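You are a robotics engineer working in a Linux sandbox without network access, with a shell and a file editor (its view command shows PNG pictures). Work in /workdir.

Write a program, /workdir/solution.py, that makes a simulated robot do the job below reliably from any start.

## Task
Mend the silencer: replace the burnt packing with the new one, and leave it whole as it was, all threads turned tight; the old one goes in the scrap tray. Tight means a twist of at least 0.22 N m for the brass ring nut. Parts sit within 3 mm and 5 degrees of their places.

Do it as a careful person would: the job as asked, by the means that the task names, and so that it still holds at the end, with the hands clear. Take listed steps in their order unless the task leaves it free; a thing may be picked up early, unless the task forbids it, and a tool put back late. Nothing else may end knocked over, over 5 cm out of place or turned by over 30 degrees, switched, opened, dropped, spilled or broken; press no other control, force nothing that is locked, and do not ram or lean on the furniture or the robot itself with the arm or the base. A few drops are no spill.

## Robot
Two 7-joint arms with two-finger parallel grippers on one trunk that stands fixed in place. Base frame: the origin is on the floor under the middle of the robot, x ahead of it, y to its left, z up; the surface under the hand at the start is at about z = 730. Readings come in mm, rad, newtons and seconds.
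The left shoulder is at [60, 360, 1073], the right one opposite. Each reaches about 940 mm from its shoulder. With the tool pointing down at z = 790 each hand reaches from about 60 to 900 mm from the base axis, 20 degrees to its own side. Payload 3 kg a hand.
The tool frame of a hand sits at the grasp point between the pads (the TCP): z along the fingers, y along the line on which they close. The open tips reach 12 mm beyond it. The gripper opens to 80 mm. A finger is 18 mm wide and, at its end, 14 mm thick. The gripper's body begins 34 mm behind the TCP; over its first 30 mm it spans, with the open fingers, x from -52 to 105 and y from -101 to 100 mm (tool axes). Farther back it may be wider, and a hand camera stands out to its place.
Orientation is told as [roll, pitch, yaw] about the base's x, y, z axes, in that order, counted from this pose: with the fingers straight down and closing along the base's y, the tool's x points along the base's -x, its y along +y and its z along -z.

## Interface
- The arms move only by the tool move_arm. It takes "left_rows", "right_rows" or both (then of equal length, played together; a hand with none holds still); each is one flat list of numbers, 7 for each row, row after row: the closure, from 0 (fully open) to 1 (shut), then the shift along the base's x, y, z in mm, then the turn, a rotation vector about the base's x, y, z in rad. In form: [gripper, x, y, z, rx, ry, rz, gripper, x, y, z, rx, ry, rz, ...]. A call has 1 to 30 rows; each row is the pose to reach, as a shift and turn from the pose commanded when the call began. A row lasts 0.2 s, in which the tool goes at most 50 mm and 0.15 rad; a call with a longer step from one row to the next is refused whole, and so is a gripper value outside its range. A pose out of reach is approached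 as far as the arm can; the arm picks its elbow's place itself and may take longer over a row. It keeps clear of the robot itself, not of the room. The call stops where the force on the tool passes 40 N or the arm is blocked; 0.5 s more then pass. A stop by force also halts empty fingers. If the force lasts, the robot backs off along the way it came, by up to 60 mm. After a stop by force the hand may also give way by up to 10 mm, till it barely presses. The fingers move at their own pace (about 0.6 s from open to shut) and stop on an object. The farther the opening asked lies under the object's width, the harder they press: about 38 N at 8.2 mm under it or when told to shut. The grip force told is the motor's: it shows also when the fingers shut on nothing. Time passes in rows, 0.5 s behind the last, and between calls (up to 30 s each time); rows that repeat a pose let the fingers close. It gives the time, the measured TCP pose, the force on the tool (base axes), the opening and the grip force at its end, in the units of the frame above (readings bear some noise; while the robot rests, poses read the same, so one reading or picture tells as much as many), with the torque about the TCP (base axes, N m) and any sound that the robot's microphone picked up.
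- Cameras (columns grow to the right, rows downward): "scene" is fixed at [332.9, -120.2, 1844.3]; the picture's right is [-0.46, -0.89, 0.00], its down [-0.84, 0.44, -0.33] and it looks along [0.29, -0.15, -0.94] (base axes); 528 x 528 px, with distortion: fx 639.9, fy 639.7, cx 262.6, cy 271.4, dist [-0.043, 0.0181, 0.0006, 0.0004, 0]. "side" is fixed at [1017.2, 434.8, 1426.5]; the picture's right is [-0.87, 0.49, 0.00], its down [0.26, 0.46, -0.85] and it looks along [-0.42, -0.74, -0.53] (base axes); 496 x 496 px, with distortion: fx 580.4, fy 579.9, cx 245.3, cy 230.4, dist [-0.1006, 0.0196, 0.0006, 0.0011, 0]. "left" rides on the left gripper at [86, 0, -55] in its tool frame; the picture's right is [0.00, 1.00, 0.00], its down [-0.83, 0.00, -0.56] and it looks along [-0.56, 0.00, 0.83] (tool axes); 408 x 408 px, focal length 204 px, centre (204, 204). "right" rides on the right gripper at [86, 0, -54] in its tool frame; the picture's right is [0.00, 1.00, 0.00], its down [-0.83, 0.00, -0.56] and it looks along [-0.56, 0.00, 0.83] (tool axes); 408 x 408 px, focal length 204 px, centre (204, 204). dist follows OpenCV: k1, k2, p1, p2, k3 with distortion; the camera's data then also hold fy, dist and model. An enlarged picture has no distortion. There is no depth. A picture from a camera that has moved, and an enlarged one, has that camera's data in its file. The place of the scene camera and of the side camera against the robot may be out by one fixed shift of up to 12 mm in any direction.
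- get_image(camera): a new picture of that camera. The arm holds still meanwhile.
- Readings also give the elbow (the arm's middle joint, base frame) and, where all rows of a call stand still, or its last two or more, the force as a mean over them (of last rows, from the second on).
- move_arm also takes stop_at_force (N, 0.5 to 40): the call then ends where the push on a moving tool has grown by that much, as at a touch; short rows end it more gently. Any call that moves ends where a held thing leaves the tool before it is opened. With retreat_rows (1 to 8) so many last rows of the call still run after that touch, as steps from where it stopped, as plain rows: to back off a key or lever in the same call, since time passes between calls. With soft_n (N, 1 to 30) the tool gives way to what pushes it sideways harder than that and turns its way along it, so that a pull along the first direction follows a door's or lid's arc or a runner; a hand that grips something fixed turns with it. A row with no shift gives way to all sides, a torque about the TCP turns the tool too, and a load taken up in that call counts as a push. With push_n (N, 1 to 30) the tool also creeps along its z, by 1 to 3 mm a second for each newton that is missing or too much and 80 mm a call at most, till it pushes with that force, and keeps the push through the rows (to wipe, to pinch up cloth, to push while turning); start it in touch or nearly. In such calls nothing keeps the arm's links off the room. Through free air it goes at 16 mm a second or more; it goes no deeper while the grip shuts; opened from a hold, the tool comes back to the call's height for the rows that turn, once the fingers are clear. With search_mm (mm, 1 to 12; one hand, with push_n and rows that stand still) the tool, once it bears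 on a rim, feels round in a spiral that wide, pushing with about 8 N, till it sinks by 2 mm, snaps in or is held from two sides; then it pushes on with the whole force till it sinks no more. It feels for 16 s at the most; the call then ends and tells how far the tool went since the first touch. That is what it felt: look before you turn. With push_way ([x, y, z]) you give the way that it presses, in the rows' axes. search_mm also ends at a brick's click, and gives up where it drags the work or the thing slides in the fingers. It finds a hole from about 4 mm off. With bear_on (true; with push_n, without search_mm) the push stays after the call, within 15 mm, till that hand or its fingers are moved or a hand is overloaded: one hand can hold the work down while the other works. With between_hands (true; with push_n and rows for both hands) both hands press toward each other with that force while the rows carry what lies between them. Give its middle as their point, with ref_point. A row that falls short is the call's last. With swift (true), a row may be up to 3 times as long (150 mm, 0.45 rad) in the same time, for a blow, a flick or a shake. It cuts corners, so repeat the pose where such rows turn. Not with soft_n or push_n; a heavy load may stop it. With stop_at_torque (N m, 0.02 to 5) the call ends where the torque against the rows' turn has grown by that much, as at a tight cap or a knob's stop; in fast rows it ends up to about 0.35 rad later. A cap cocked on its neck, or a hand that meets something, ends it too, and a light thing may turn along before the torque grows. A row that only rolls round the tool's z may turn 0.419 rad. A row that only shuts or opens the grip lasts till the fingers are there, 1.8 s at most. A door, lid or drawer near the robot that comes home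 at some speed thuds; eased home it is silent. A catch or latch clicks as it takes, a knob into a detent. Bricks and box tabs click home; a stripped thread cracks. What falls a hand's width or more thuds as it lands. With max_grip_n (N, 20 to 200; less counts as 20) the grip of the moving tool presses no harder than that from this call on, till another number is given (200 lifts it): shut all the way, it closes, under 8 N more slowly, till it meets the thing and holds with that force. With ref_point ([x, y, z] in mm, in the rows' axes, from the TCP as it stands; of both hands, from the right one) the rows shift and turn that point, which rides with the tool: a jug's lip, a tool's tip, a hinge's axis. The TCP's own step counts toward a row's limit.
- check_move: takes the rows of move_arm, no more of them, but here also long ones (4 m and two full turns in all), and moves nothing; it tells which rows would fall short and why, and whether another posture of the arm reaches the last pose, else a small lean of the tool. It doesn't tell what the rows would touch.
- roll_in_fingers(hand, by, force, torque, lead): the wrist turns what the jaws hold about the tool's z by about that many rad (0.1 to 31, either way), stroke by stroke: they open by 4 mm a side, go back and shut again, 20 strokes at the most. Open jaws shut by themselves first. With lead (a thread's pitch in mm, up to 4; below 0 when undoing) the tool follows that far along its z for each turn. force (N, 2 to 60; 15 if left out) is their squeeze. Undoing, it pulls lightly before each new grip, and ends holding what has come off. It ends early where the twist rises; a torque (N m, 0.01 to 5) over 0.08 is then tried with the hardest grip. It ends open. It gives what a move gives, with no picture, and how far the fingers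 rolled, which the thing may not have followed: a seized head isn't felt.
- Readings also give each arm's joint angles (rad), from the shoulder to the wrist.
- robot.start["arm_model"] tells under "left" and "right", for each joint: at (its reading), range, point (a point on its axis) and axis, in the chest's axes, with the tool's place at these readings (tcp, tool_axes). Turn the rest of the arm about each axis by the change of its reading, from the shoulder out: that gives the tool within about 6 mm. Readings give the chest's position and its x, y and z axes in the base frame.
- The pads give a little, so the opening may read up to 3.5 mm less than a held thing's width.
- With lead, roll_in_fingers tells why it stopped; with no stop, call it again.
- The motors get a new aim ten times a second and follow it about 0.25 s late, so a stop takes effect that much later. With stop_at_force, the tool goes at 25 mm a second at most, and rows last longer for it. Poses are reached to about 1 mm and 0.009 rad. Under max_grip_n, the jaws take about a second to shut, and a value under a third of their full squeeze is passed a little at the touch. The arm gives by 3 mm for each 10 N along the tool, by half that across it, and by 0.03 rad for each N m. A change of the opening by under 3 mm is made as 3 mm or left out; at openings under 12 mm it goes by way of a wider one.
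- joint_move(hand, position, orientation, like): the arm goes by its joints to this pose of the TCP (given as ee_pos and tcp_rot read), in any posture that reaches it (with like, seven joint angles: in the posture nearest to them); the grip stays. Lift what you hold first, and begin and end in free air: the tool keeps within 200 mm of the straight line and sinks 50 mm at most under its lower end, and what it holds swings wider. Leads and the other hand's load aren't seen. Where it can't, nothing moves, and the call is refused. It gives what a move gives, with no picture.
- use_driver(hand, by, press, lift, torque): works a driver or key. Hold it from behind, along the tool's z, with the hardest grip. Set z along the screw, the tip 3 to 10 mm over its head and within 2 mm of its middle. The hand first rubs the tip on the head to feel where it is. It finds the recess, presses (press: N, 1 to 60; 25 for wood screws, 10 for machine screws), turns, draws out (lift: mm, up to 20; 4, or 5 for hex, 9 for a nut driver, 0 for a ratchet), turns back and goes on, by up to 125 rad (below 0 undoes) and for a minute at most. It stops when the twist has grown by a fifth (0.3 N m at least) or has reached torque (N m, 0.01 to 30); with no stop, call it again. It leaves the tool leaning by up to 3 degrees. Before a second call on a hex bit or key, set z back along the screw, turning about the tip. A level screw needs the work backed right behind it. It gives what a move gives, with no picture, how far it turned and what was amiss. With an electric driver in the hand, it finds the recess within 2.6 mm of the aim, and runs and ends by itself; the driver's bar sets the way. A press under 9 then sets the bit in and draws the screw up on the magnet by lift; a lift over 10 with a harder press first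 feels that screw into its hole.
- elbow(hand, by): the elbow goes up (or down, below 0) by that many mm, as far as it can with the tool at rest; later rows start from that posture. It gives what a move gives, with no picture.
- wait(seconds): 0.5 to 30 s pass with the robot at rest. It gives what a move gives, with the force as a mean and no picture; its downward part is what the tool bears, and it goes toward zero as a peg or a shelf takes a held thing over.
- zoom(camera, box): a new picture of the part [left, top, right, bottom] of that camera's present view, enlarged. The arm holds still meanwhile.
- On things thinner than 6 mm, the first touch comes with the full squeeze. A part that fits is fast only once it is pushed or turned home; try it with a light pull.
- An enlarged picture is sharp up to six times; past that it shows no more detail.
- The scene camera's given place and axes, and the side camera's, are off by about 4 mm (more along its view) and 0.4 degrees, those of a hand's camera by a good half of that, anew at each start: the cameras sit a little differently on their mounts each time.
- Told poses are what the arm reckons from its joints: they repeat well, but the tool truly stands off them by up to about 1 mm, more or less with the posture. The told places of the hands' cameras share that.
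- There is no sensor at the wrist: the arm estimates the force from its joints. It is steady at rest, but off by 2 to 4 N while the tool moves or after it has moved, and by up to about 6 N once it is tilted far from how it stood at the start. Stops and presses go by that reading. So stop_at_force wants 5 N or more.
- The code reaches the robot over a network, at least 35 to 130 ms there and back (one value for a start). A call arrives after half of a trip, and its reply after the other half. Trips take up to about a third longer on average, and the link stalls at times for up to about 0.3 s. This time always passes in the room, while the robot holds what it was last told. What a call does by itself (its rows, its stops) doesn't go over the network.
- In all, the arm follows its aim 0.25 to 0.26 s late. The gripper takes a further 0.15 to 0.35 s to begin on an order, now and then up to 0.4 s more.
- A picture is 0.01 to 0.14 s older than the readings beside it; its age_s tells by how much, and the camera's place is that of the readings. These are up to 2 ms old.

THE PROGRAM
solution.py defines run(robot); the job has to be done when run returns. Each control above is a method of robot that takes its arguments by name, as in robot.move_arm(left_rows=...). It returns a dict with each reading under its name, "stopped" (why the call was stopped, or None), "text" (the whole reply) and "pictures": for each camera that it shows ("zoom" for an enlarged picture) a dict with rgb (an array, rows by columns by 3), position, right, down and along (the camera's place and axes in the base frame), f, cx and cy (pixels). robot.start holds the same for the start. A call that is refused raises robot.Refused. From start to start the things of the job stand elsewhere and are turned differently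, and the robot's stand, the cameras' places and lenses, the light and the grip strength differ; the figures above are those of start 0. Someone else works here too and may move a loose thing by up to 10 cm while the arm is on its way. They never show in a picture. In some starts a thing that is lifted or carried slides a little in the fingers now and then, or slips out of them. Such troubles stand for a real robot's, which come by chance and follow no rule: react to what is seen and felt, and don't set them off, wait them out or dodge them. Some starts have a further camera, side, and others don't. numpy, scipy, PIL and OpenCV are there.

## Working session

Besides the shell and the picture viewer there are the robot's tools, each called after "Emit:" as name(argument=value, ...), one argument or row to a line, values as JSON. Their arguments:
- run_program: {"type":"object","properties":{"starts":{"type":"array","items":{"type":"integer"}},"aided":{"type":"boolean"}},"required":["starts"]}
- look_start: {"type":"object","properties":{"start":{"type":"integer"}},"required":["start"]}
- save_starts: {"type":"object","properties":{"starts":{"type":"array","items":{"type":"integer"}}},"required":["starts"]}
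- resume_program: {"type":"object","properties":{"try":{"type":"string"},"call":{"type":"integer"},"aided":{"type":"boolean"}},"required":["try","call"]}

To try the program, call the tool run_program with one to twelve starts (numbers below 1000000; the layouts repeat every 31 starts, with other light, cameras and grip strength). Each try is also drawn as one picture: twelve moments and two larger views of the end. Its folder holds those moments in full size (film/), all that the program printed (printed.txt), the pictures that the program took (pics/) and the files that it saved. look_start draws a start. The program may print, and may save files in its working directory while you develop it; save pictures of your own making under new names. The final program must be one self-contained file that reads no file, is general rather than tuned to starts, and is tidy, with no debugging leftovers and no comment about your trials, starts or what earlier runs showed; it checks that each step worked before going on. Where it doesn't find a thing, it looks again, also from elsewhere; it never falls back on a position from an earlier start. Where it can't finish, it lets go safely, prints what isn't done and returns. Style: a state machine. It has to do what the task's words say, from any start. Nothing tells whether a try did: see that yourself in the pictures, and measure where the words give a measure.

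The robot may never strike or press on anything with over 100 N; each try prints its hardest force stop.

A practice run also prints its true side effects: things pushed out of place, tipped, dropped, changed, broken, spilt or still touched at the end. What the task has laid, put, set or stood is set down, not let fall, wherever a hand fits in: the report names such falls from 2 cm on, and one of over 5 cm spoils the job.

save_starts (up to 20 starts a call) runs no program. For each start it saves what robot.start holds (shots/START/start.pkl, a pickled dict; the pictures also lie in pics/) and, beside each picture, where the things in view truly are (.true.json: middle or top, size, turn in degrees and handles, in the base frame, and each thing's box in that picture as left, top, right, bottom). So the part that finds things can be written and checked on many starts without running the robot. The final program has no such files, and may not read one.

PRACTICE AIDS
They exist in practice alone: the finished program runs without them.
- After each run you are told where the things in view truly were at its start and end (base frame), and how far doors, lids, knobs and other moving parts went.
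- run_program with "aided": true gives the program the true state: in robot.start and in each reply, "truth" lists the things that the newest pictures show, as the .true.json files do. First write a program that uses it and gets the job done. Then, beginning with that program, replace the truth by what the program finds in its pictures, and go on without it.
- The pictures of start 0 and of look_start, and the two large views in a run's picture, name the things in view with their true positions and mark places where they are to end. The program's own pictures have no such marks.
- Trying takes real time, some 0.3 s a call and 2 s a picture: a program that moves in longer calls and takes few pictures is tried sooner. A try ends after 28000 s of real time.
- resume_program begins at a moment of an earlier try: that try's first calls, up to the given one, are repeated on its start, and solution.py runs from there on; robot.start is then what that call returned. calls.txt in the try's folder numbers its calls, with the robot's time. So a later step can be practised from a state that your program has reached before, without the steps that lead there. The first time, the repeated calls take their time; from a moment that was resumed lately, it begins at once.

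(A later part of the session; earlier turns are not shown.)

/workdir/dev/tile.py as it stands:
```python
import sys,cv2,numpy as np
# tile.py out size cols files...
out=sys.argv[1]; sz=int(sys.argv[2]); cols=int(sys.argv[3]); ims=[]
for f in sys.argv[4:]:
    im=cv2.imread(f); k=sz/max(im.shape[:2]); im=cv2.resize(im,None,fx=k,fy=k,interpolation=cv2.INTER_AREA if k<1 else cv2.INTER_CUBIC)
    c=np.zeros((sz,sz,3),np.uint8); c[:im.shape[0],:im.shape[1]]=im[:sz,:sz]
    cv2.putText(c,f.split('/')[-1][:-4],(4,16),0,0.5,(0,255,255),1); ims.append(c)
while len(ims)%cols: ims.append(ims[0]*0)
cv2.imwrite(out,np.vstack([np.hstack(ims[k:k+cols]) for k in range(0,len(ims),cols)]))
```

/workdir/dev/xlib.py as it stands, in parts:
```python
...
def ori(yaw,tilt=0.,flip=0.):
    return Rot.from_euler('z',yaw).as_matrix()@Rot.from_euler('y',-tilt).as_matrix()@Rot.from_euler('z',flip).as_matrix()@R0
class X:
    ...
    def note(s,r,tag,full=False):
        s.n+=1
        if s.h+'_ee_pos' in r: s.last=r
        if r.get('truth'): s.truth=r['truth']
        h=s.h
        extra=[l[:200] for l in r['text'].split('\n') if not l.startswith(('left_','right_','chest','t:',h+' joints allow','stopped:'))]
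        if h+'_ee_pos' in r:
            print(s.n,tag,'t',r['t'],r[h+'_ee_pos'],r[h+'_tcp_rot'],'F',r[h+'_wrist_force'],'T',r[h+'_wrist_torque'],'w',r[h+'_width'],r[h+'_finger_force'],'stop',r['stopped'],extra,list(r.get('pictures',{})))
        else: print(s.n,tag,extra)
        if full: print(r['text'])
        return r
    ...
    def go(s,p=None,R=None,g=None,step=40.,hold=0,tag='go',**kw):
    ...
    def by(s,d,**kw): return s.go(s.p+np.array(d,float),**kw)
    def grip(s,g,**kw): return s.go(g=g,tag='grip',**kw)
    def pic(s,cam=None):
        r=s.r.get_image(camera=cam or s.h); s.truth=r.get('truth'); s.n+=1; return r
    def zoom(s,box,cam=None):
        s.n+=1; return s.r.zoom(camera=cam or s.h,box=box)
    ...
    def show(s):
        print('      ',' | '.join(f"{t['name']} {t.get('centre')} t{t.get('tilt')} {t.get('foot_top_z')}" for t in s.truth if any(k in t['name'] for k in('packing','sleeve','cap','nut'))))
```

View /workdir/dev/t.png

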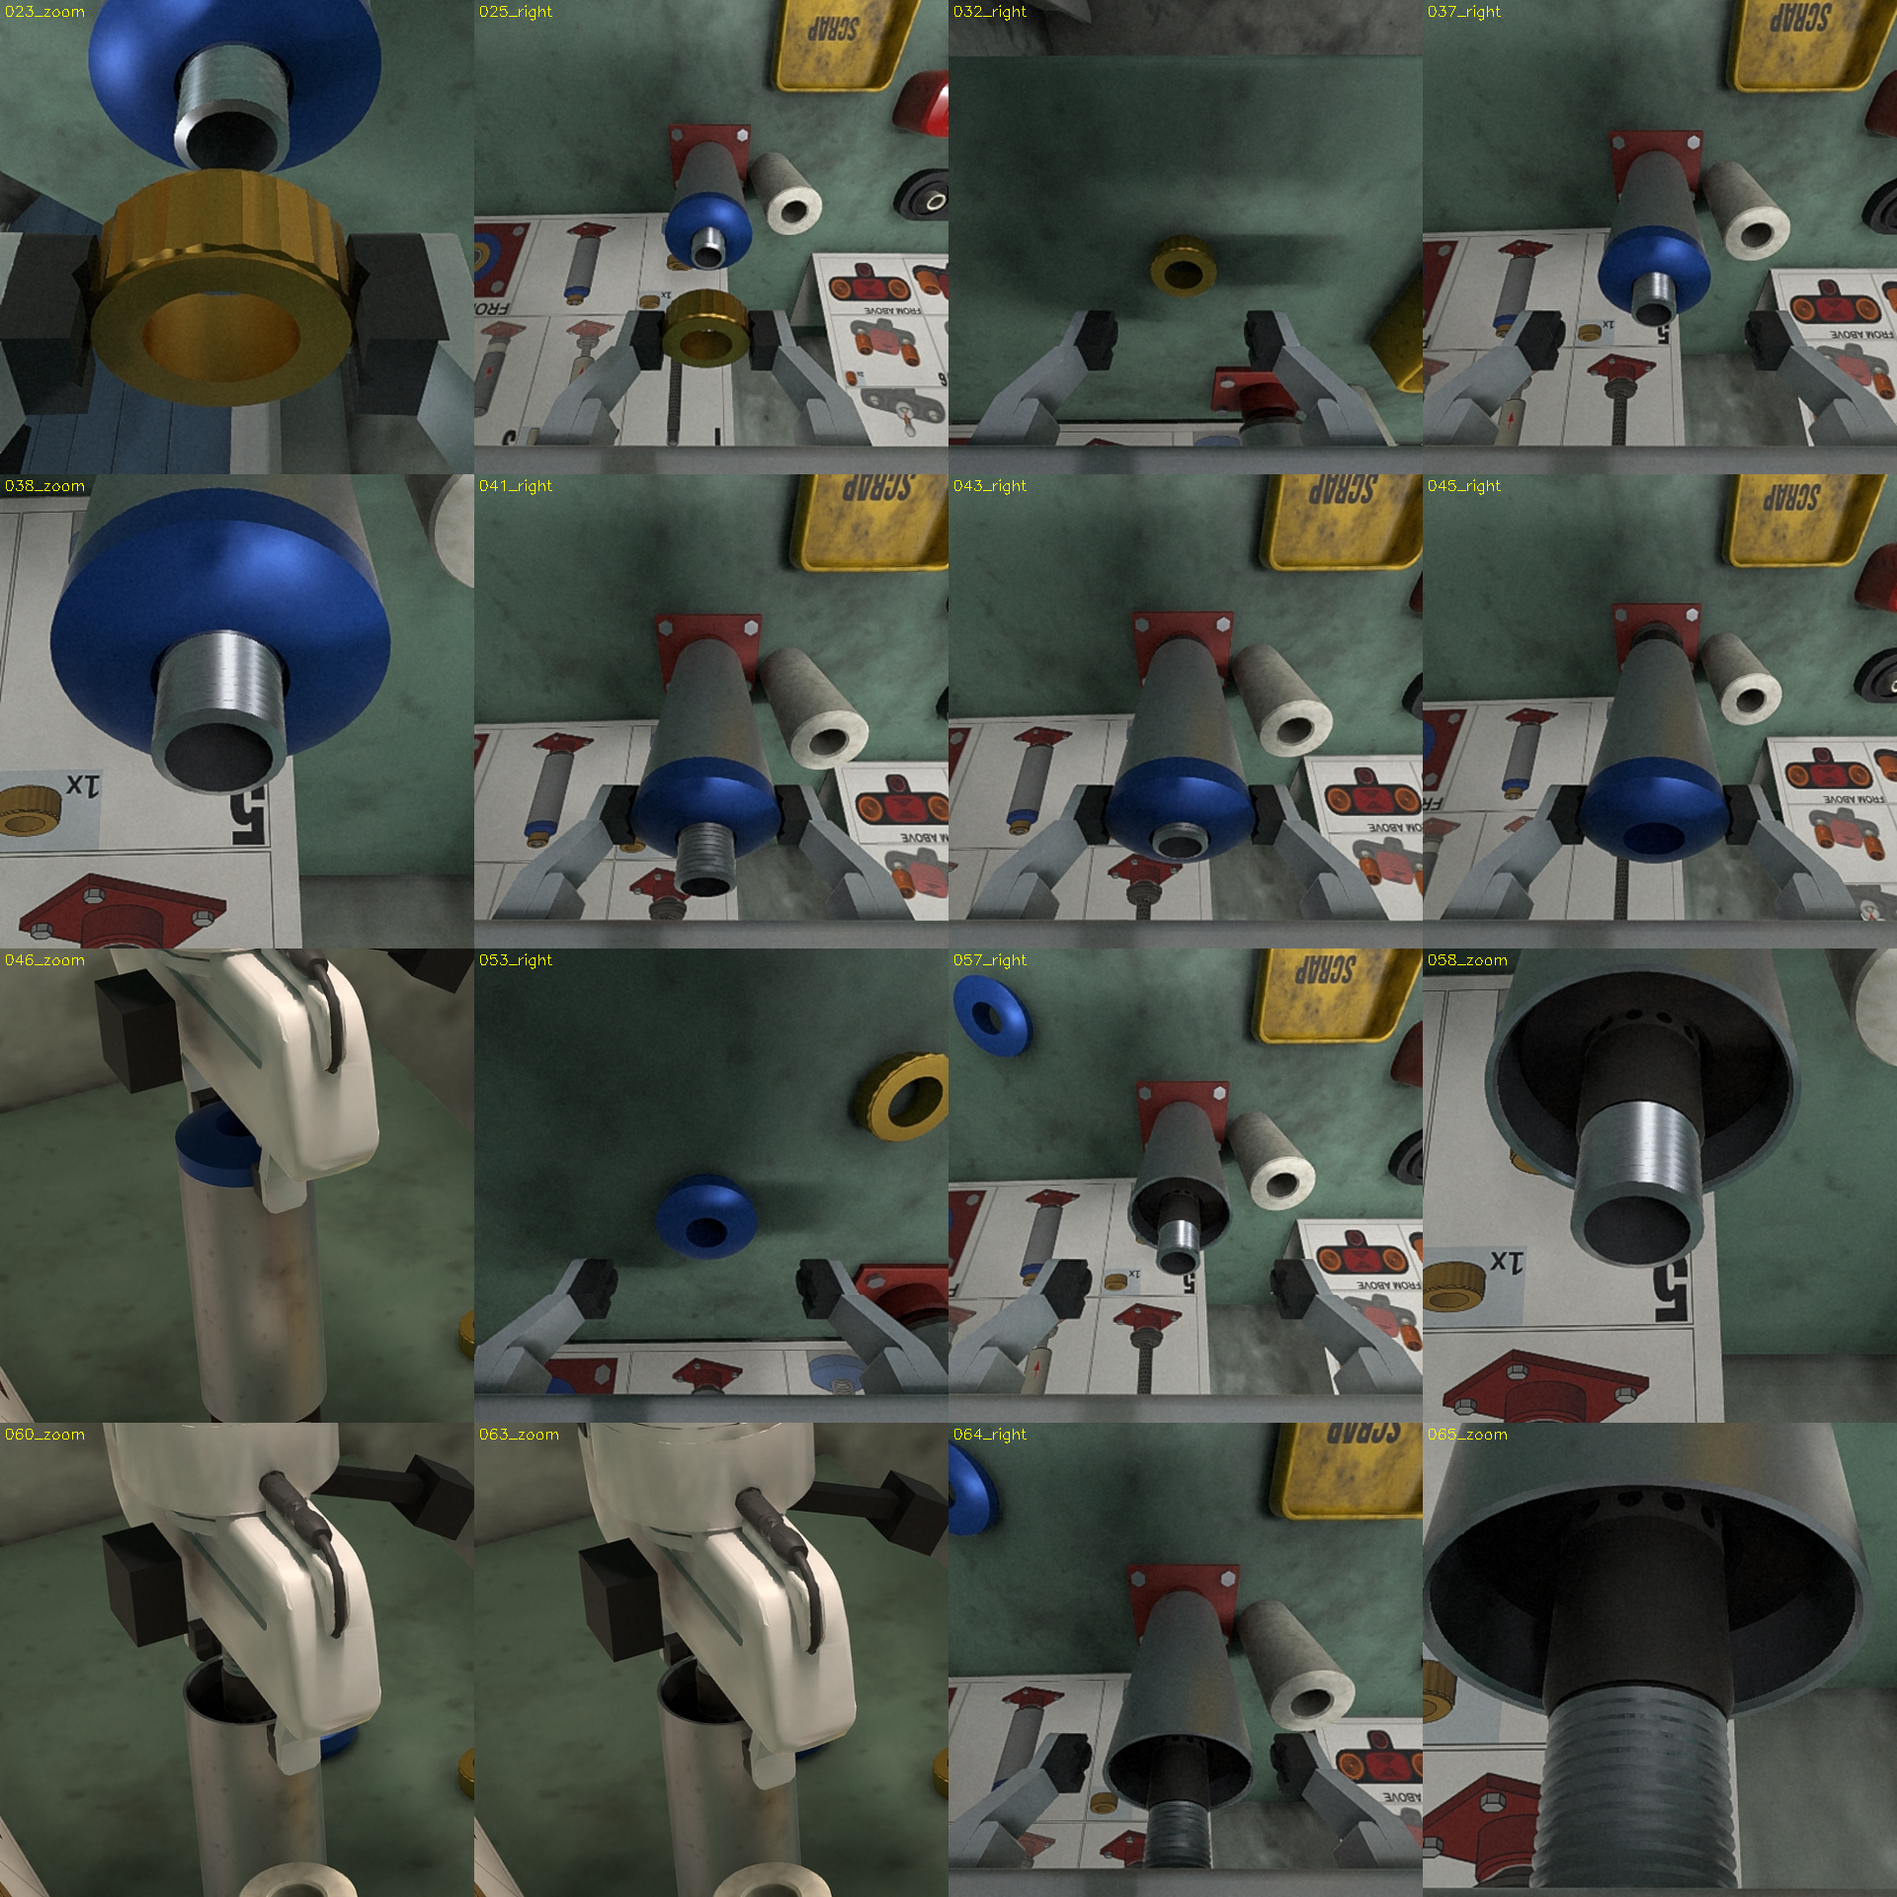

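```bash
cd /workdir; tail -5 runs/007_start0/calls.txt; python3 - <<'E'
s=open('dev/xlib.py').read()
s=s.replace("'stop',r['stopped'],extra","'stop',(r['stopped'] or '')[:60],[e for e in extra if not e.startswith(('stopped in','stops so'))]")
open('dev/xlib.py','w').write(s)
E
cat > dev/e4.py <<'E'
def run(robot):
    x=X(robot,'right'); x.g=0
    c=np.array([760,-255,0.])
    T=ori(0,0.35)
    x.go(c+[0,0,940],ori(0)); x.go(c+[0,0,940],T)
    x.go(c+[0,0,896],T,step=10); x.go(c+[0,0,896],T); x.grip(1,max_grip_n=30); x.pic()
    x.go(c+[0,0,916],T,step=5); x.go(c+[0,0,1075],T,step=20); x.pic(); x.zoom([104,40,304,240]); x.show()
    x.go([740,-400,1075],T); x.go([740,-400,875],T)
    x.by([0,0,-30],step=3,stop_at_force=6)
    x.grip(0.); x.by([0,0,40]); x.pic(); x.show()
    x.go([740,-400,980],T); x.go(c+[0,0,980],ori(0)); x.pic(); x.go(c+[0,0,940],ori(0)); x.pic(); x.zoom([136,190,272,326])
    x.go(c+[0,0,900],ori(0),step=10); x.by([0,0,-20],step=2,stop_at_force=6); x.by([0,0,0.5])
    x.grip(1,max_grip_n=30); x.pic()
    x.go(c+[0,0,916],ori(0),step=5); x.pic(); x.show(); x.go(c+[0,0,1065],ori(0),step=20); x.pic(); x.zoom([104,40,304,240]); x.show()
    x.go([605,-138,1065],ori(0)); x.go([605,-138,870],ori(0)); x.pic(); x.show()
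    x.by([0,0,-30],step=3,stop_at_force=6)
    x.grip(0.); x.by([0,0,40]); x.pic(); x.show()
    x.go([605,-138,1000],ori(0)); x.go(c+[0,0,1000],T); x.pic(); x.go(c+[0,0,960],T); x.pic(); x.zoom([136,120,272,256])
    x.go(c+[0,0,1000],T)
    Q=ori(-0.9,0.2)
    x.go([776,-177,1000],Q); x.pic(); x.go([776,-177,880],Q); x.pic(); x.go([776,-177,836],Q,step=10); x.grip(1,max_grip_n=30); x.pic()
    x.go([776,-177,1060],Q); x.pic(); x.show()
    x.go(c+[0,0,1050],ori(0,0.2)); x.go(c+[0,0,1050],ori(0,0.2)); x.pic(); x.show()
    x.by([0,0,-60],step=5,stop_at_force=6); x.pic(); x.show()
    x.go(c+[0,0,885],step=5,stop_at_force=8); x.pic(); x.show()
    x.grip(0); x.by([0,0,60]); x.pic(); x.show()
E
cat dev/xlib.py dev/e4.py > solution.py
```

```text
50 215.2 s zoom
51 217.2 s move_arm
52 217.3 s zoom
53 217.4 s get_image
54 217.6 s zoom
```

Emit:
resume_program(
  try="007_start0",
  call=54,
  aided=true,
)

```text
start 0: the program ran to its end; ended at 286 s after 65 calls; force stops 1, the hardest at 41 N; side effects: none; picture: runs/008_start0/film.png
truly, at the start (base frame, mm): new packing middle [776.0, -177.0, 786.0], turned -21.0 degrees; silencer sleeve middle [760.0, -255.0, 832.0], turned -90.0 degrees; blue end cap middle [760.0, -255.0, 900.0], turned -90.0 degrees; brass ring nut middle [760.0, -255.0, 918.0], turned -90.0 degrees; scrap tray top [605.0, -138.0, 734.0], turned -90.0 degrees; large white bulb middle [580.0, 133.0, 757.0], turned -90.0 degrees; small orange bulb middle [580.0, 85.0, 754.0], turned -90.0 degrees; small orange bulb middle [580.0, 37.0, 754.0], turned -90.0 degrees; wide red lens middle [695.0, 0.0, 757.0], turned -90.0 degrees; round orange lens middle [605.0, 250.0, 754.0], turned -90.0 degrees; red reflector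 button middle [660.0, 93.0, 737.0], turned -90.0 degrees; bulb rack middle [580.0, 85.0, 737.0], turned -90.0 degrees; chrome reflector bowl middle [670.0, 165.0, 741.0], turned -90.0 degrees; round orange lens middle [705.0, 250.0, 754.0], turned -90.0 degrees; black lamp housing middle [785.0, 115.0, 744.0], turned -90.0 degrees; scrap tray middle [605.0, -138.0, 747.0], turned -90.0 degrees
truly, at the end (base frame, mm): new packing middle [760.0, -255.0, 831.0], turned 31.0 degrees; silencer sleeve middle [740.0, -401.0, 795.0], turned -82.0 degrees; blue end cap middle [667.0, -417.0, 741.0], turned -99.0 degrees; brass ring nut middle [600.0, -330.0, 737.0], turned 111.0 degrees; burnt packing middle [605.0, -138.0, 790.0], turned -89.0 degrees; scrap tray top [605.0, -138.0, 734.0], turned -90.0 degrees; silencer leaflet middle [935.0, -441.0, 863.0], turned -88.0 degrees; scrap tray middle [605.0, -138.0, 747.0], turned -90.0 degrees; wide red lens middle [695.0, 0.0, 757.0], turned -90.0 degrees; large white bulb middle [580.0, 133.0, 757.0], turned -90.0 degrees; small orange bulb middle [580.0, 85.0, 754.0], turned -90.0 degrees; small orange bulb middle [580.0, 37.0, 754.0], turned -90.0 degrees; round orange lens middle [605.0, 250.0, 754.0], turned -90.0 degrees; red reflector button middle [660.0, 93.0, 737.0], turned -90.0 degrees; bulb rack middle [580.0, 85.0, 737.0], turned -90.0 degrees; chrome reflector bowl middle [670.0, 165.0, 741.0], turned -90.0 degrees
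49 go t 266.5 [776.1, -177.6, 879.3] [-0.001, -0.204, -0.897] F [0.3, 0.4, 0.7] T [-0.08, 0.04, 0.03] w 80.0 0.0 stop  [] []
51 go t 268.2 [776.0, -177.1, 836.4] [-0.002, -0.204, -0.895] F [-0.2, -0.1, 1.0] T [-0.02, 0.05, 0.03] w 80.0 0.1 stop  [] []
52 grip t 270.2 [775.9, -176.9, 836.4] [0.0, -0.202, -0.897] F [0.8, 0.3, 0.1] T [-0.12, 0.07, 0.01] w 49.3 30.0 stop  [] []
54 go t 272.1 [775.2, -177.4, 1059.3] [-0.002, -0.196, -0.904] F [1.0, 0.0, -0.5] T [-0.06, 0.03, 0.09] w 49.3 29.8 stop  [] []
       new packing [775.0, -177.0, 1009.0] t0 [952.0, 1065.0] | silencer sleeve [740.0, -401.0, 795.0] t0 [730.0, 860.0] | blue end cap [667.0, -417.0, 741.0] t0 [730.0, 752.0] | brass ring nut [600.0, -330.0, 737.0] t0 [730.0, 744.0]
56 go t 274.3 [761.1, -254.4, 1050.1] [0.005, -0.201, -0.003] F [0.9, 1.1, -0.1] T [-0.19, 0.12, -0.03] w 49.3 30.4 stop  [] []
57 go t 275.1 [759.9, -255.3, 1050.3] [-0.003, -0.197, 0.005] F [1.3, 1.5, -0.2] T [-0.22, 0.15, -0.07] w 49.3 30.0 stop  [] []
       new packing [759.0, -255.0, 1000.0] t0 [944.0, 1056.0] | silencer sleeve [740.0, -401.0, 795.0] t0 [730.0, 860.0] | blue end cap [667.0, -417.0, 741.0] t0 [730.0, 752.0] | brass ring nut [600.0, -330.0, 737.0] t0 [730.0, 744.0]
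59 go t 278.2 [759.9, -255.6, 990.1] [-0.003, -0.197, 0.005] F [0.2, 1.4, -1.9] T [-0.13, -0.03, -0.01] w 49.3 30.4 stop  [] []
       new packing [760.0, -255.0, 940.0] t0 [884.0, 996.0] | silencer sleeve [740.0, -401.0, 795.0] t0 [730.0, 860.0] | blue end cap [667.0, -417.0, 741.0] t0 [730.0, 752.0] | brass ring nut [600.0, -330.0, 737.0] t0 [730.0, 744.0]
61 go t 283.5 [760.2, -254.8, 892.7] [-0.003, -0.197, 0.005] F [-0.4, 0.5, -0.6] T [-0.11, -0.01, 0.06] w 49.3 30.3 stop stopped in row 22 (right hand): the force on the tool change [] []
       new packing [760.0, -255.0, 843.0] t0 [786.0, 899.0] | silencer sleeve [740.0, -401.0, 795.0] t0 [730.0, 860.0] | blue end cap [667.0, -417.0, 741.0] t0 [730.0, 752.0] | brass ring nut [600.0, -330.0, 737.0] t0 [730.0, 744.0]
63 grip t 284.8 [760.2, -254.8, 892.7] [-0.003, -0.197, 0.005] F [-0.1, 0.7, -0.8] T [-0.13, -0.01, 0.06] w 80.0 0.0 stop  [] []
64 go t 285.8 [760.0, -254.8, 952.6] [-0.003, -0.197, 0.005] F [0.8, 0.3, -1.5] T [0.0, -0.05, -0.07] w 80.0 0.0 stop  [] []
       new packing [760.0, -255.0, 831.0] t0 [775.0, 887.0] | silencer sleeve [740.0, -401.0, 795.0] t0 [730.0, 860.0] | blue end cap [667.0, -417.0, 741.0] t0 [730.0, 752.0] | brass ring nut [600.0, -330.0, 737.0] t0 [730.0, 744.0]
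```

```bash
cd /workdir; d=$(ls -d runs/* | tail -1); cut -c1-330 $d/printed.txt; python3 dev/tile.py dev/t.png 380 5 $(ls $d/pics/*.png | tail -n 25)
```

```text
1 go t 218.6 [760.0, -254.6, 939.6] [0.002, 0.0, 0.007] F [1.3, 0.1, -1.7] T [0.01, 0.06, -0.06] w 79.5 0.0 stop  [] []
2 go t 219.8 [760.4, -256.1, 940.2] [0.0, -0.351, -0.004] F [-0.9, 1.9, 0.5] T [-0.14, -0.11, -0.1] w 79.5 0.1 stop  [] []
3 go t 221.4 [759.4, -253.8, 895.5] [0.0, -0.349, -0.002] F [1.5, 0.7, 0.3] T [-0.13, 0.19, -0.01] w 79.5 0.2 stop  [] []
4 go t 222.2 [759.7, -255.3, 895.9] [0.0, -0.349, -0.002] F [0.4, 0.6, -0.3] T [-0.13, 0.04, -0.1] w 79.5 0.1 stop  [] []
5 grip t 224.0 [759.9, -255.6, 896.8] [0.0, -0.349, 0.007] F [1.2, 0.9, -1.9] T [-0.14, 0.05, -0.11] w 56.3 31.0 stop  [] []
7 go t 225.5 [760.1, -255.0, 915.2] [0.0, -0.347, -0.002] F [-0.2, 1.7, -2.1] T [-0.23, 0.01, -0.19] w 56.3 31.2 stop  [] []
8 go t 227.7 [760.2, -254.9, 1074.5] [0.0, -0.347, -0.002] F [0.5, 1.3, -2.2] T [-0.22, 0.05, 0.02] w 56.3 31.1 stop  [] []
       new packing [776.0, -177.0, 786.0] t0 [730.0, 842.0] | silencer sleeve [760.0, -254.0, 1010.0] t0 [945.0, 1075.0] | blue end cap [667.0, -417.0, 741.0] t0 [730.0, 752.0] | brass ring nut [600.0, -330.0, 737.0] t0 [730.0, 744.0] | burnt packing [760.0, -254.0, 831.0] t0 [775.0, 887.0]
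11 go t 229.3 [739.9, -399.1, 1076.7] [0.007, -0.351, -0.004] F [0.2, 1.4, -1.2] T [-0.07, 0.07, -0.06] w 56.3 30.9 stop  [] []
12 go t 231.1 [740.4, -401.2, 874.2] [-0.005, -0.354, 0.002] F [0.0, 2.4, -1.2] T [-0.2, 0.03, -0.07] w 56.3 30.2 stop  [] []
13 go t 233.3 [741.0, -401.1, 859.7] [-0.007, -0.353, 0.002] F [0.1, -0.1, -0.9] T [-0.09, -0.02, 0.0] w 56.3 30.7 stop stopped in row 8 (right hand): the force on the tool changed [] []
14 grip t 234.5 [739.9, -400.7, 860.0] [-0.007, -0.353, 0.002] F [0.6, 0.1, -1.2] T [-0.03, 0.03, 0.05] w 80.0 0.1 stop  [] []
15 go t 235.3 [740.2, -401.2, 899.5] [-0.007, -0.351, 0.002] F [1.2, 1.3, -0.6] T [-0.2, 0.08, -0.03] w 80.0 0.1 stop  [] []
       new packing [776.0, -177.0, 786.0] t0 [730.0, 842.0] | silencer sleeve [740.0, -401.0, 795.0] t0 [730.0, 860.0] | blue end cap [667.0, -417.0, 741.0] t0 [730.0, 752.0] | brass ring nut [600.0, -330.0, 737.0] t0 [730.0, 744.0] | burnt packing [760.0, -254.0, 831.0] t0 [775.0, 887.0]
17 go t 236.6 [739.8, -400.2, 979.8] [0.002, -0.354, -0.002] F [0.7, 0.8, -0.8] T [-0.03, 0.06, 0.07] w 80.0 0.0 stop  [] []
18 go t 238.0 [760.1, -254.7, 980.7] [0.003, 0.0, 0.005] F [0.2, -0.1, -0.8] T [-0.06, -0.14, 0.04] w 80.0 0.2 stop  [] []
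20 go t 239.1 [759.9, -255.1, 939.6] [0.002, 0.002, -0.005] F [0.7, -0.3, 0.6] T [-0.12, 0.06, 0.16] w 80.0 0.1 stop  [] []
23 go t 240.9 [760.0, -255.0, 900.1] [0.0, -0.002, 0.002] F [0.7, 0.4, 0.1] T [-0.08, -0.04, -0.01] w 80.0 0.0 stop  [] []
24 go t 242.9 [760.1, -254.7, 891.8] [0.0, -0.002, 0.002] F [1.1, 0.0, 0.5] T [0.08, -0.04, -0.02] w 80.0 0.1 stop stopped in row 7 (right hand): the force on the tool changed [] []
25 go t 243.7 [760.1, -254.7, 891.8] [0.0, -0.002, 0.002] F [0.9, 0.0, 0.1] T [0.08, -0.03, -0.02] w 80.0 0.0 stop  [] []
26 grip t 245.5 [760.1, -254.7, 891.8] [0.0, -0.002, 0.002] F [1.0, 0.0, 0.1] T [0.08, -0.04, -0.01] w 49.4 28.1 stop  [] []
28 go t 247.2 [759.8, -254.7, 916.4] [0.0, -0.002, 0.002] F [-0.3, 1.3, -1.5] T [-0.22, 0.06, 0.0] w 49.4 28.8 stop  [] []
       new packing [776.0, -177.0, 786.0] t0 [730.0, 842.0] | silencer sleeve [740.0, -401.0, 795.0] t0 [730.0, 860.0] | blue end cap [667.0, -417.0, 741.0] t0 [730.0, 752.0] | brass ring nut [600.0, -330.0, 737.0] t0 [730.0, 744.0] | burnt packing [759.0, -254.0, 856.0] t0 [800.0, 912.0]
30 go t 249.5 [759.5, -255.3, 1064.8] [-0.003, 0.007, 0.002] F [1.0, 0.3, -1.1] T [-0.15, 0.23, -0.11] w 49.4 28.2 stop  [] []
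       new packing [776.0, -177.0, 786.0] t0 [730.0, 842.0] | silencer sleeve [740.0, -401.0, 795.0] t0 [730.0, 860.0] | blue end cap [667.0, -417.0, 741.0] t0 [730.0, 752.0] | brass ring nut [600.0, -330.0, 737.0] t0 [730.0, 744.0] | burnt packing [759.0, -255.0, 1004.0] t0 [948.0, 1060.0]
33 go t 251.5 [605.4, -138.0, 1065.7] [0.004, -0.005, -0.004] F [0.8, -0.5, -0.3] T [-0.06, 0.1, 0.01] w 49.4 28.8 stop  [] []
34 go t 253.1 [605.5, -137.5, 869.7] [0.002, -0.002, -0.004] F [1.1, 0.8, -1.0] T [-0.06, 0.06, -0.01] w 49.4 28.8 stop  [] []
       new packing [776.0, -177.0, 786.0] t0 [730.0, 842.0] | silencer sleeve [740.0, -401.0, 795.0] t0 [730.0, 860.0] | blue end cap [667.0, -417.0, 741.0] t0 [730.0, 752.0] | brass ring nut [600.0, -330.0, 737.0] t0 [730.0, 744.0] | burnt packing [605.0, -137.0, 809.0] t0 [752.0, 865.0]
36 go t 255.6 [606.2, -137.2, 851.0] [0.0, 0.0, -0.004] F [0.6, 0.6, 0.1] T [-0.14, 0.01, 0.05] w 49.4 28.5 stop stopped in row 9 (right hand): the force on the tool changed [] []
37 grip t 256.8 [605.4, -137.9, 850.8] [0.002, 0.0, -0.004] F [-0.5, 0.9, -0.5] T [-0.11, -0.03, 0.02] w 80.0 0.1 stop  [] []
38 go t 257.6 [605.3, -137.9, 890.5] [0.0, 0.0, -0.004] F [-0.9, 0.9, -1.6] T [-0.13, -0.03, -0.11] w 80.0 0.0 stop  [] []
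       new packing [776.0, -177.0, 786.0] t0 [730.0, 842.0] | silencer sleeve [740.0, -401.0, 795.0] t0 [730.0, 860.0] | blue end cap [667.0, -417.0, 741.0] t0 [730.0, 752.0] | brass ring nut [600.0, -330.0, 737.0] t0 [730.0, 744.0] | burnt packing [605.0, -138.0, 790.0] t0 [734.0, 846.0]
40 go t 258.9 [604.9, -138.0, 1000.5] [0.0, 0.0, 0.005] F [0.8, 0.9, 0.0] T [-0.1, 0.06, -0.09] w 80.0 0.1 stop  [] []
41 go t 260.6 [759.9, -255.7, 999.5] [-0.003, -0.349, 0.0] F [-0.5, 1.0, -0.2] T [-0.07, -0.06, -0.03] w 80.0 0.1 stop  [] []
43 go t 261.6 [760.2, -254.3, 960.0] [-0.004, -0.351, 0.0] F [0.6, 0.5, 0.0] T [-0.04, 0.09, -0.02] w 80.0 0.1 stop  [] []
46 go t 262.9 [760.0, -254.8, 999.9] [0.0, -0.345, -0.002] F [0.2, 1.1, -0.8] T [-0.18, -0.01, 0.01] w 80.0 0.0 stop  [] []
47 go t 264.9 [775.7, -176.8, 1001.0] [0.005, -0.201, -0.902] F [-1.2, 1.8, -0.2] T [-0.14, -0.09, -0.03] w 80.0 0.0 stop  [] []
49 go t 266.5 [776.1, -177.6, 879.3] [-0.001, -0.204, -0.897] F [0.3, 0.4, 0.7] T [-0.08, 0.04, 0.03] w 80.0 0.0 stop  [] []
51 go t 268.2 [776.0, -177.1, 836.4] [-0.002, -0.204, -0.895] F [-0.2, -0.1, 1.0] T [-0.02, 0.05, 0.03] w 80.0 0.1 stop  [] []
52 grip t 270.2 [775.9, -176.9, 836.4] [0.0, -0.202, -0.897] F [0.8, 0.3, 0.1] T [-0.12, 0.07, 0.01] w 49.3 30.0 stop  [] []
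54 go t 272.1 [775.2, -177.4, 1059.3] [-0.002, -0.196, -0.904] F [1.0, 0.0, -0.5] T [-0.06, 0.03, 0.09] w 49.3 29.8 stop  [] []
       new packing [775.0, -177.0, 1009.0] t0 [952.0, 1065.0] | silencer sleeve [740.0, -401.0, 795.0] t0 [730.0, 860.0] | blue end cap [667.0, -417.0, 741.0] t0 [730.0, 752.0] | brass ring nut [600.0, -330.0, 737.0] t0 [730.0, 744.0]
56 go t 274.3 [761.1, -254.4, 1050.1] [0.005, -0.201, -0.003] F [0.9, 1.1, -0.1] T [-0.19, 0.12, -0.03] w 49.3 30.4 stop  [] []
57 go t 275.1 [759.9, -255.3, 1050.3] [-0.003, -0.197, 0.005] F [1.3, 1.5, -0.2] T [-0.22, 0.15, -0.07] w 49.3 30.0 stop  [] []
       new packing [759.0, -255.0, 1000.0] t0 [944.0, 1056.0] | silencer sleeve [740.0, -401.0, 795.0] t0 [730.0, 860.0] | blue end cap [667.0, -417.0, 741.0] t0 [730.0, 752.0] | brass ring nut [600.0, -330.0, 737.0] t0 [730.0, 744.0]
59 go t 278.2 [759.9, -255.6, 990.1] [-0.003, -0.197, 0.005] F [0.2, 1.4, -1.9] T [-0.13, -0.03, -0.01] w 49.3 30.4 stop  [] []
       new packing [760.0, -255.0, 940.0] t0 [884.0, 996.0] | silencer sleeve [740.0, -401.0, 795.0] t0 [730.0, 860.0] | blue end cap [667.0, -417.0, 741.0] t0 [730.0, 752.0] | brass ring nut [600.0, -330.0, 737.0] t0 [730.0, 744.0]
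61 go t 283.5 [760.2, -254.8, 892.7] [-0.003, -0.197, 0.005] F [-0.4, 0.5, -0.6] T [-0.11, -0.01, 0.06] w 49.3 30.3 stop stopped in row 22 (right hand): the force on the tool change [] []
       new packing [760.0, -255.0, 843.0] t0 [786.0, 899.0] | silencer sleeve [740.0, -401.0, 795.0] t0 [730.0, 860.0] | blue end cap [667.0, -417.0, 741.0] t0 [730.0, 752.0] | brass ring nut [600.0, -330.0, 737.0] t0 [730.0, 744.0]
63 grip t 284.8 [760.2, -254.8, 892.7] [-0.003, -0.197, 0.005] F [-0.1, 0.7, -0.8] T [-0.13, -0.01, 0.06] w 80.0 0.0 stop  [] []
64 go t 285.8 [760.0, -254.8, 952.6] [-0.003, -0.197, 0.005] F [0.8, 0.3, -1.5] T [0.0, -0.05, -0.07] w 80.0 0.0 stop  [] []
       new packing [760.0, -255.0, 831.0] t0 [775.0, 887.0] | silencer sleeve [740.0, -401.0, 795.0] t0 [730.0, 860.0] | blue end cap [667.0, -417.0, 741.0] t0 [730.0, 752.0] | brass ring nut [600.0, -330.0, 737.0] t0 [730.0, 744.0]
```

View /workdir/dev/t.png

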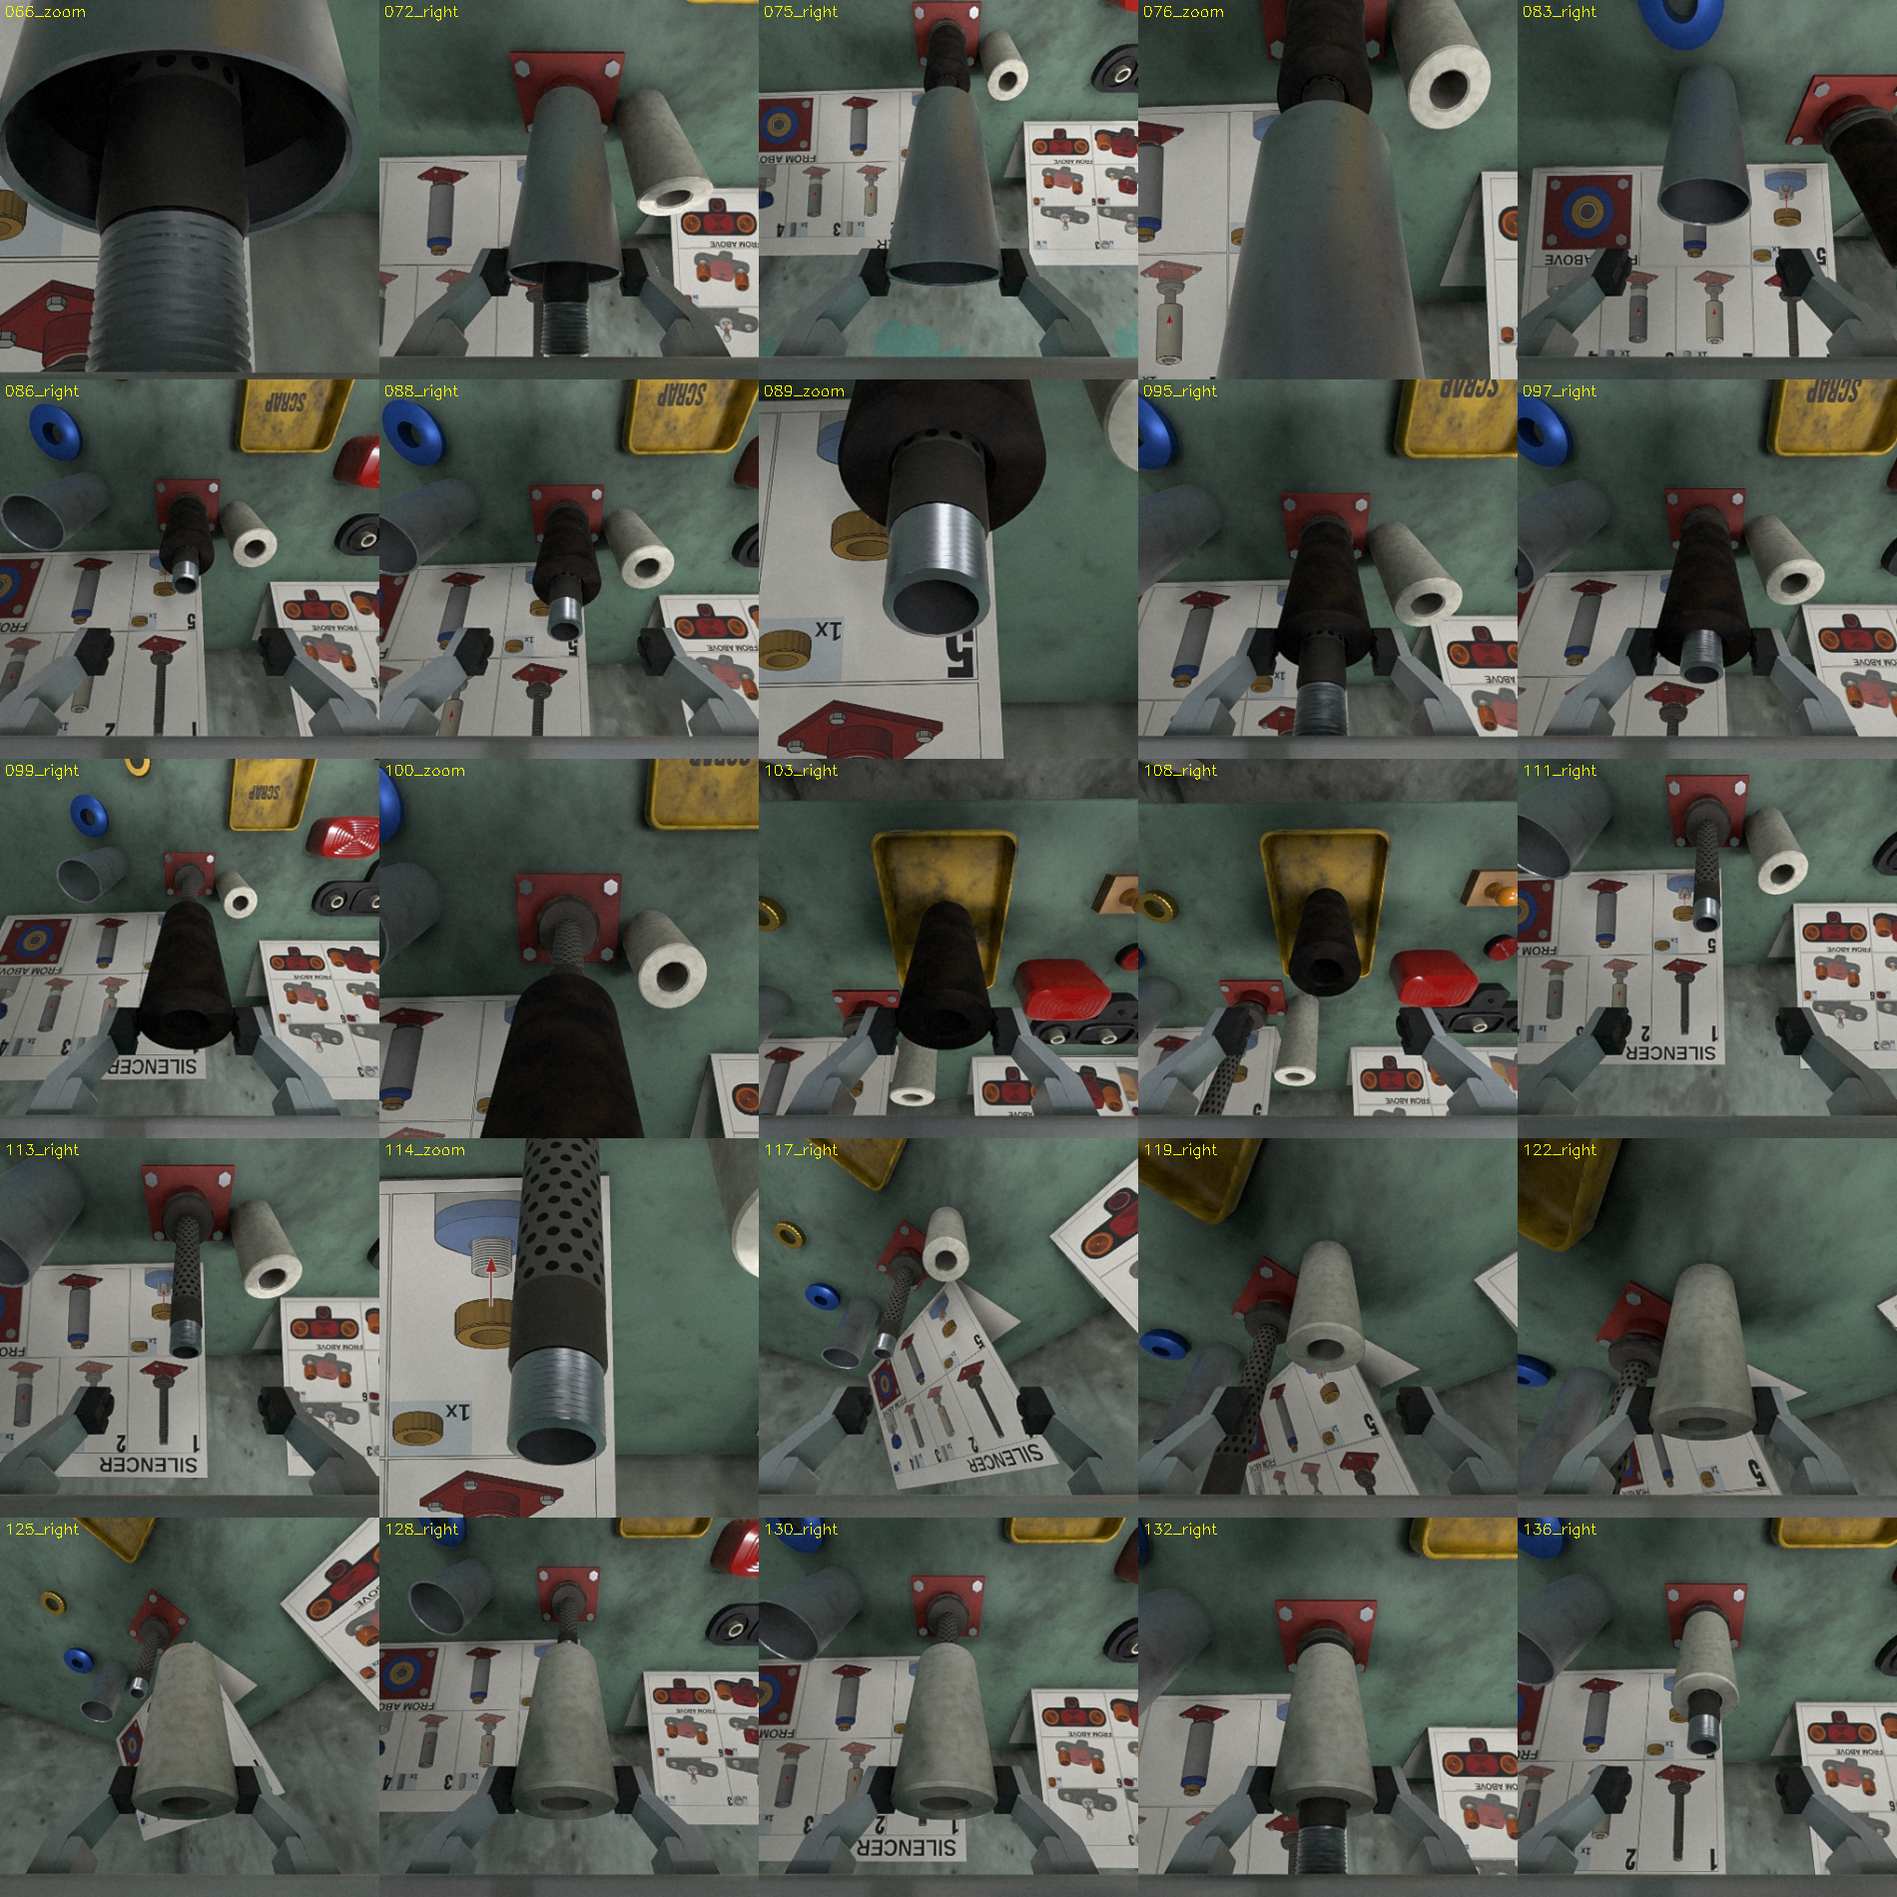

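```bash
cd /workdir; tail -1 runs/008_start0/calls.txt; cat > dev/e5.py <<'E'
def run(robot):
    x=X(robot,'right'); x.g=0
    c=np.array([760,-255,0.])
    T=ori(0,0.35)
    x.go(c+[0,0,990],T); x.go([740,-401,990],T); x.go([740,-401,900],T); x.go([740,-401,858],T,step=10); x.go([740,-401,858],T); x.grip(1,max_grip_n=30)
    x.go([740,-401,1075],T); x.go(c+[0,0,1075],T);  x.go(c+[0,0,1025],T); x.go(c+[0,0,1025],T); x.pic(); x.show()
    x.go(c+[0,0,885],T,step=5,stop_at_force=7); x.pic(); x.show()
    x.grip(0); x.by([0,0,60]); x.pic(); x.show()
    x.go([667,-417,960],ori(0)); x.go([667,-417,790],ori(0)); x.pic(); x.zoom([136,170,272,306]); x.go([667,-417,751],ori(0),step=10);x.go([667,-417,751],ori(0)); x.grip(1); 
    x.go([667,-417,970],ori(0)); x.pic(); x.zoom([116,190,292,366]); x.go(c+[0,0,970],ori(0)); x.go(c+[0,0,955],ori(0)); x.pic(); x.show()
    x.go(c+[0,0,900],step=3,stop_at_force=7); x.pic(); x.show()
    x.grip(0); x.by([0,0,60]); x.pic(); x.show()
    x.go([600,-330,970],ori(0)); x.go([600,-330,790],ori(0)); x.pic(); x.zoom([136,170,272,306]); x.go([600,-330,744],ori(0),step=10);x.go([600,-330,744],ori(0)); x.grip(1); 
    x.go([600,-330,970],ori(0)); x.pic(); x.zoom([136,200,272,336]); x.go(c+[0,0,970],ori(0)); x.go(c+[0,0,950],ori(0)); x.pic(); x.show()
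    x.go(c+[0,0,920],step=2,stop_at_force=6); x.pic(); x.show()
    for i in range(5):
        r=x.note(robot.roll_in_fingers(hand='right',by=30,force=20,lead=1.5,torque=0.35),'roll')
        print(r['stopped'])
        x.pic(); x.show()
        if r['stopped']: break
    x.g=0; x.grip(0); x.by([0,0,50]); x.pic(); x.show()
E
cat dev/xlib.py dev/e5.py > solution.py
```

```text
119 285.9 s get_image
```

Emit:
resume_program(
  try="008_start0",
  call=119,
  aided=true,
)

```text
start 0: the program ran to its end; ended at 505 s after 58 calls; force stops 0; side effects: none; picture: runs/009_start0/film.png
truly, at the start (base frame, mm): new packing middle [776.0, -177.0, 786.0], turned -21.0 degrees; silencer sleeve middle [760.0, -255.0, 832.0], turned -90.0 degrees; blue end cap middle [760.0, -255.0, 900.0], turned -90.0 degrees; brass ring nut middle [760.0, -255.0, 918.0], turned -90.0 degrees; scrap tray top [605.0, -138.0, 734.0], turned -90.0 degrees; large white bulb middle [580.0, 133.0, 757.0], turned -90.0 degrees; small orange bulb middle [580.0, 85.0, 754.0], turned -90.0 degrees; small orange bulb middle [580.0, 37.0, 754.0], turned -90.0 degrees; wide red lens middle [695.0, 0.0, 757.0], turned -90.0 degrees; round orange lens middle [605.0, 250.0, 754.0], turned -90.0 degrees; red reflector button middle [660.0, 93.0, 737.0], turned -90.0 degrees; bulb rack middle [580.0, 85.0, 737.0], turned -90.0 degrees; chrome reflector bowl middle [670.0, 165.0, 741.0], turned -90.0 degrees; round orange lens middle [705.0, 250.0, 754.0], turned -90.0 degrees; black lamp housing middle [785.0, 115.0, 744.0], turned -90.0 degrees; scrap tray middle [605.0, -138.0, 747.0], turned -90.0 degrees
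truly, at the end (base frame, mm): new packing middle [760.0, -255.0, 831.0], turned 31.0 degrees; silencer sleeve middle [760.0, -255.0, 832.0], turned -82.0 degrees; blue end cap middle [760.0, -255.0, 900.0], turned -99.0 degrees; brass ring nut middle [760.0, -255.0, 918.0], turned 86.0 degrees; burnt packing middle [605.0, -138.0, 790.0], turned -89.0 degrees; scrap tray top [605.0, -138.0, 734.0], turned -90.0 degrees; silencer leaflet middle [935.0, -441.0, 863.0], turned -88.0 degrees; scrap tray middle [605.0, -138.0, 747.0], turned -90.0 degrees; wide red lens middle [695.0, 0.0, 757.0], turned -90.0 degrees; large white bulb middle [580.0, 133.0, 757.0], turned -90.0 degrees; small orange bulb middle [580.0, 85.0, 754.0], turned -90.0 degrees; small orange bulb middle [580.0, 37.0, 754.0], turned -90.0 degrees; round orange lens middle [605.0, 250.0, 754.0], turned -90.0 degrees; red reflector button middle [660.0, 93.0, 737.0], turned -90.0 degrees; bulb rack middle [580.0, 85.0, 737.0], turned -90.0 degrees; chrome reflector bowl middle [670.0, 165.0, 741.0], turned -90.0 degrees
734.0, 846.0]
48 go t 344.6 [759.9, -255.1, 931.5] [0.003, -0.004, -0.003] F [0.8, 0.2, -0.3] T [-0.17, -0.01, 0.07] w 34.9 29.6 stop stopped in row 13 (right hand): the force on the tool change [] []
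       new packing [760.0, -255.0, 831.0] t0 [775.0, 887.0] | silencer sleeve [760.0, -255.0, 832.0] t0 [767.0, 897.0] | blue end cap [760.0, -255.0, 900.0] t0 [889.0, 911.0] | brass ring nut [760.0, -255.0, 924.0] t0 [917.0, 931.0] | burnt packing [605.0, -138.0, 790.0] t0 [734.0, 846.0]
50 roll t 410.4 [760.3, -254.8, 927.2] [0.009, -0.012, -1.754] F [0.6, 0.4, 0.0] T [-0.17, 0.02, -0.01] w 53.6 0.1 stop  ['fingers rolled: 17.453', 'strokes: 7'] []
None
       new packing [760.0, -255.0, 831.0] t0 [775.0, 887.0] | silencer sleeve [760.0, -255.0, 832.0] t0 [767.0, 897.0] | blue end cap [760.0, -255.0, 900.0] t0 [889.0, 911.0] | brass ring nut [760.0, -255.0, 920.0] t0 [913.0, 927.0] | burnt packing [605.0, -138.0, 790.0] t0 [734.0, 846.0]
52 roll t 476.5 [760.4, -255.1, 925.3] [0.0, -0.016, -1.878] F [0.9, -1.3, 0.1] T [0.06, 0.06, 0.01] w 53.6 0.0 stop  ['fingers rolled: 10.769', 'strokes: 7'] []
None
       new packing [760.0, -255.0, 831.0] t0 [775.0, 887.0] | silencer sleeve [760.0, -255.0, 832.0] t0 [767.0, 897.0] | blue end cap [760.0, -255.0, 900.0] t0 [889.0, 911.0] | brass ring nut [760.0, -255.0, 918.0] t0 [911.0, 925.0] | burnt packing [605.0, -138.0, 790.0] t0 [734.0, 846.0]
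54 roll t 502.9 [760.8, -255.1, 926.0] [-0.002, 0.009, 0.178] F [0.6, 0.9, 0.1] T [-0.12, 0.14, -0.02] w 53.6 0.0 stop the twist at the wrist rose to the torque asked for ['fingers rolled: 1.1', 'strokes: 3'] []
the twist at the wrist rose to the torque asked for
       new packing [760.0, -255.0, 831.0] t0 [775.0, 887.0] | silencer sleeve [760.0, -255.0, 832.0] t0 [767.0, 897.0] | blue end cap [760.0, -255.0, 900.0] t0 [889.0, 911.0] | brass ring nut [760.0, -255.0, 918.0] t0 [911.0, 925.0] | burnt packing [605.0, -138.0, 790.0] t0 [734.0, 846.0]
56 grip t 504.0 [760.8, -255.1, 926.0] [-0.002, 0.009, 0.178] F [0.6, 0.9, 0.1] T [-0.12, 0.13, -0.02] w 79.6 0.0 stop  [] []
57 go t 505.0 [760.7, -255.3, 975.4] [0.0, 0.009, 0.178] F [0.5, 0.8, -0.6] T [-0.1, -0.05, -0.07] w 79.6 0.1 stop  [] []
       new packing [760.0, -255.0, 831.0] t0 [775.0, 887.0] | silencer sleeve [760.0, -255.0, 832.0] t0 [767.0, 897.0] | blue end cap [760.0, -255.0, 900.0] t0 [889.0, 911.0] | brass ring nut [760.0, -255.0, 918.0] t0 [911.0, 925.0] | burnt packing [605.0, -138.0, 790.0] t0 [734.0, 846.0]
```

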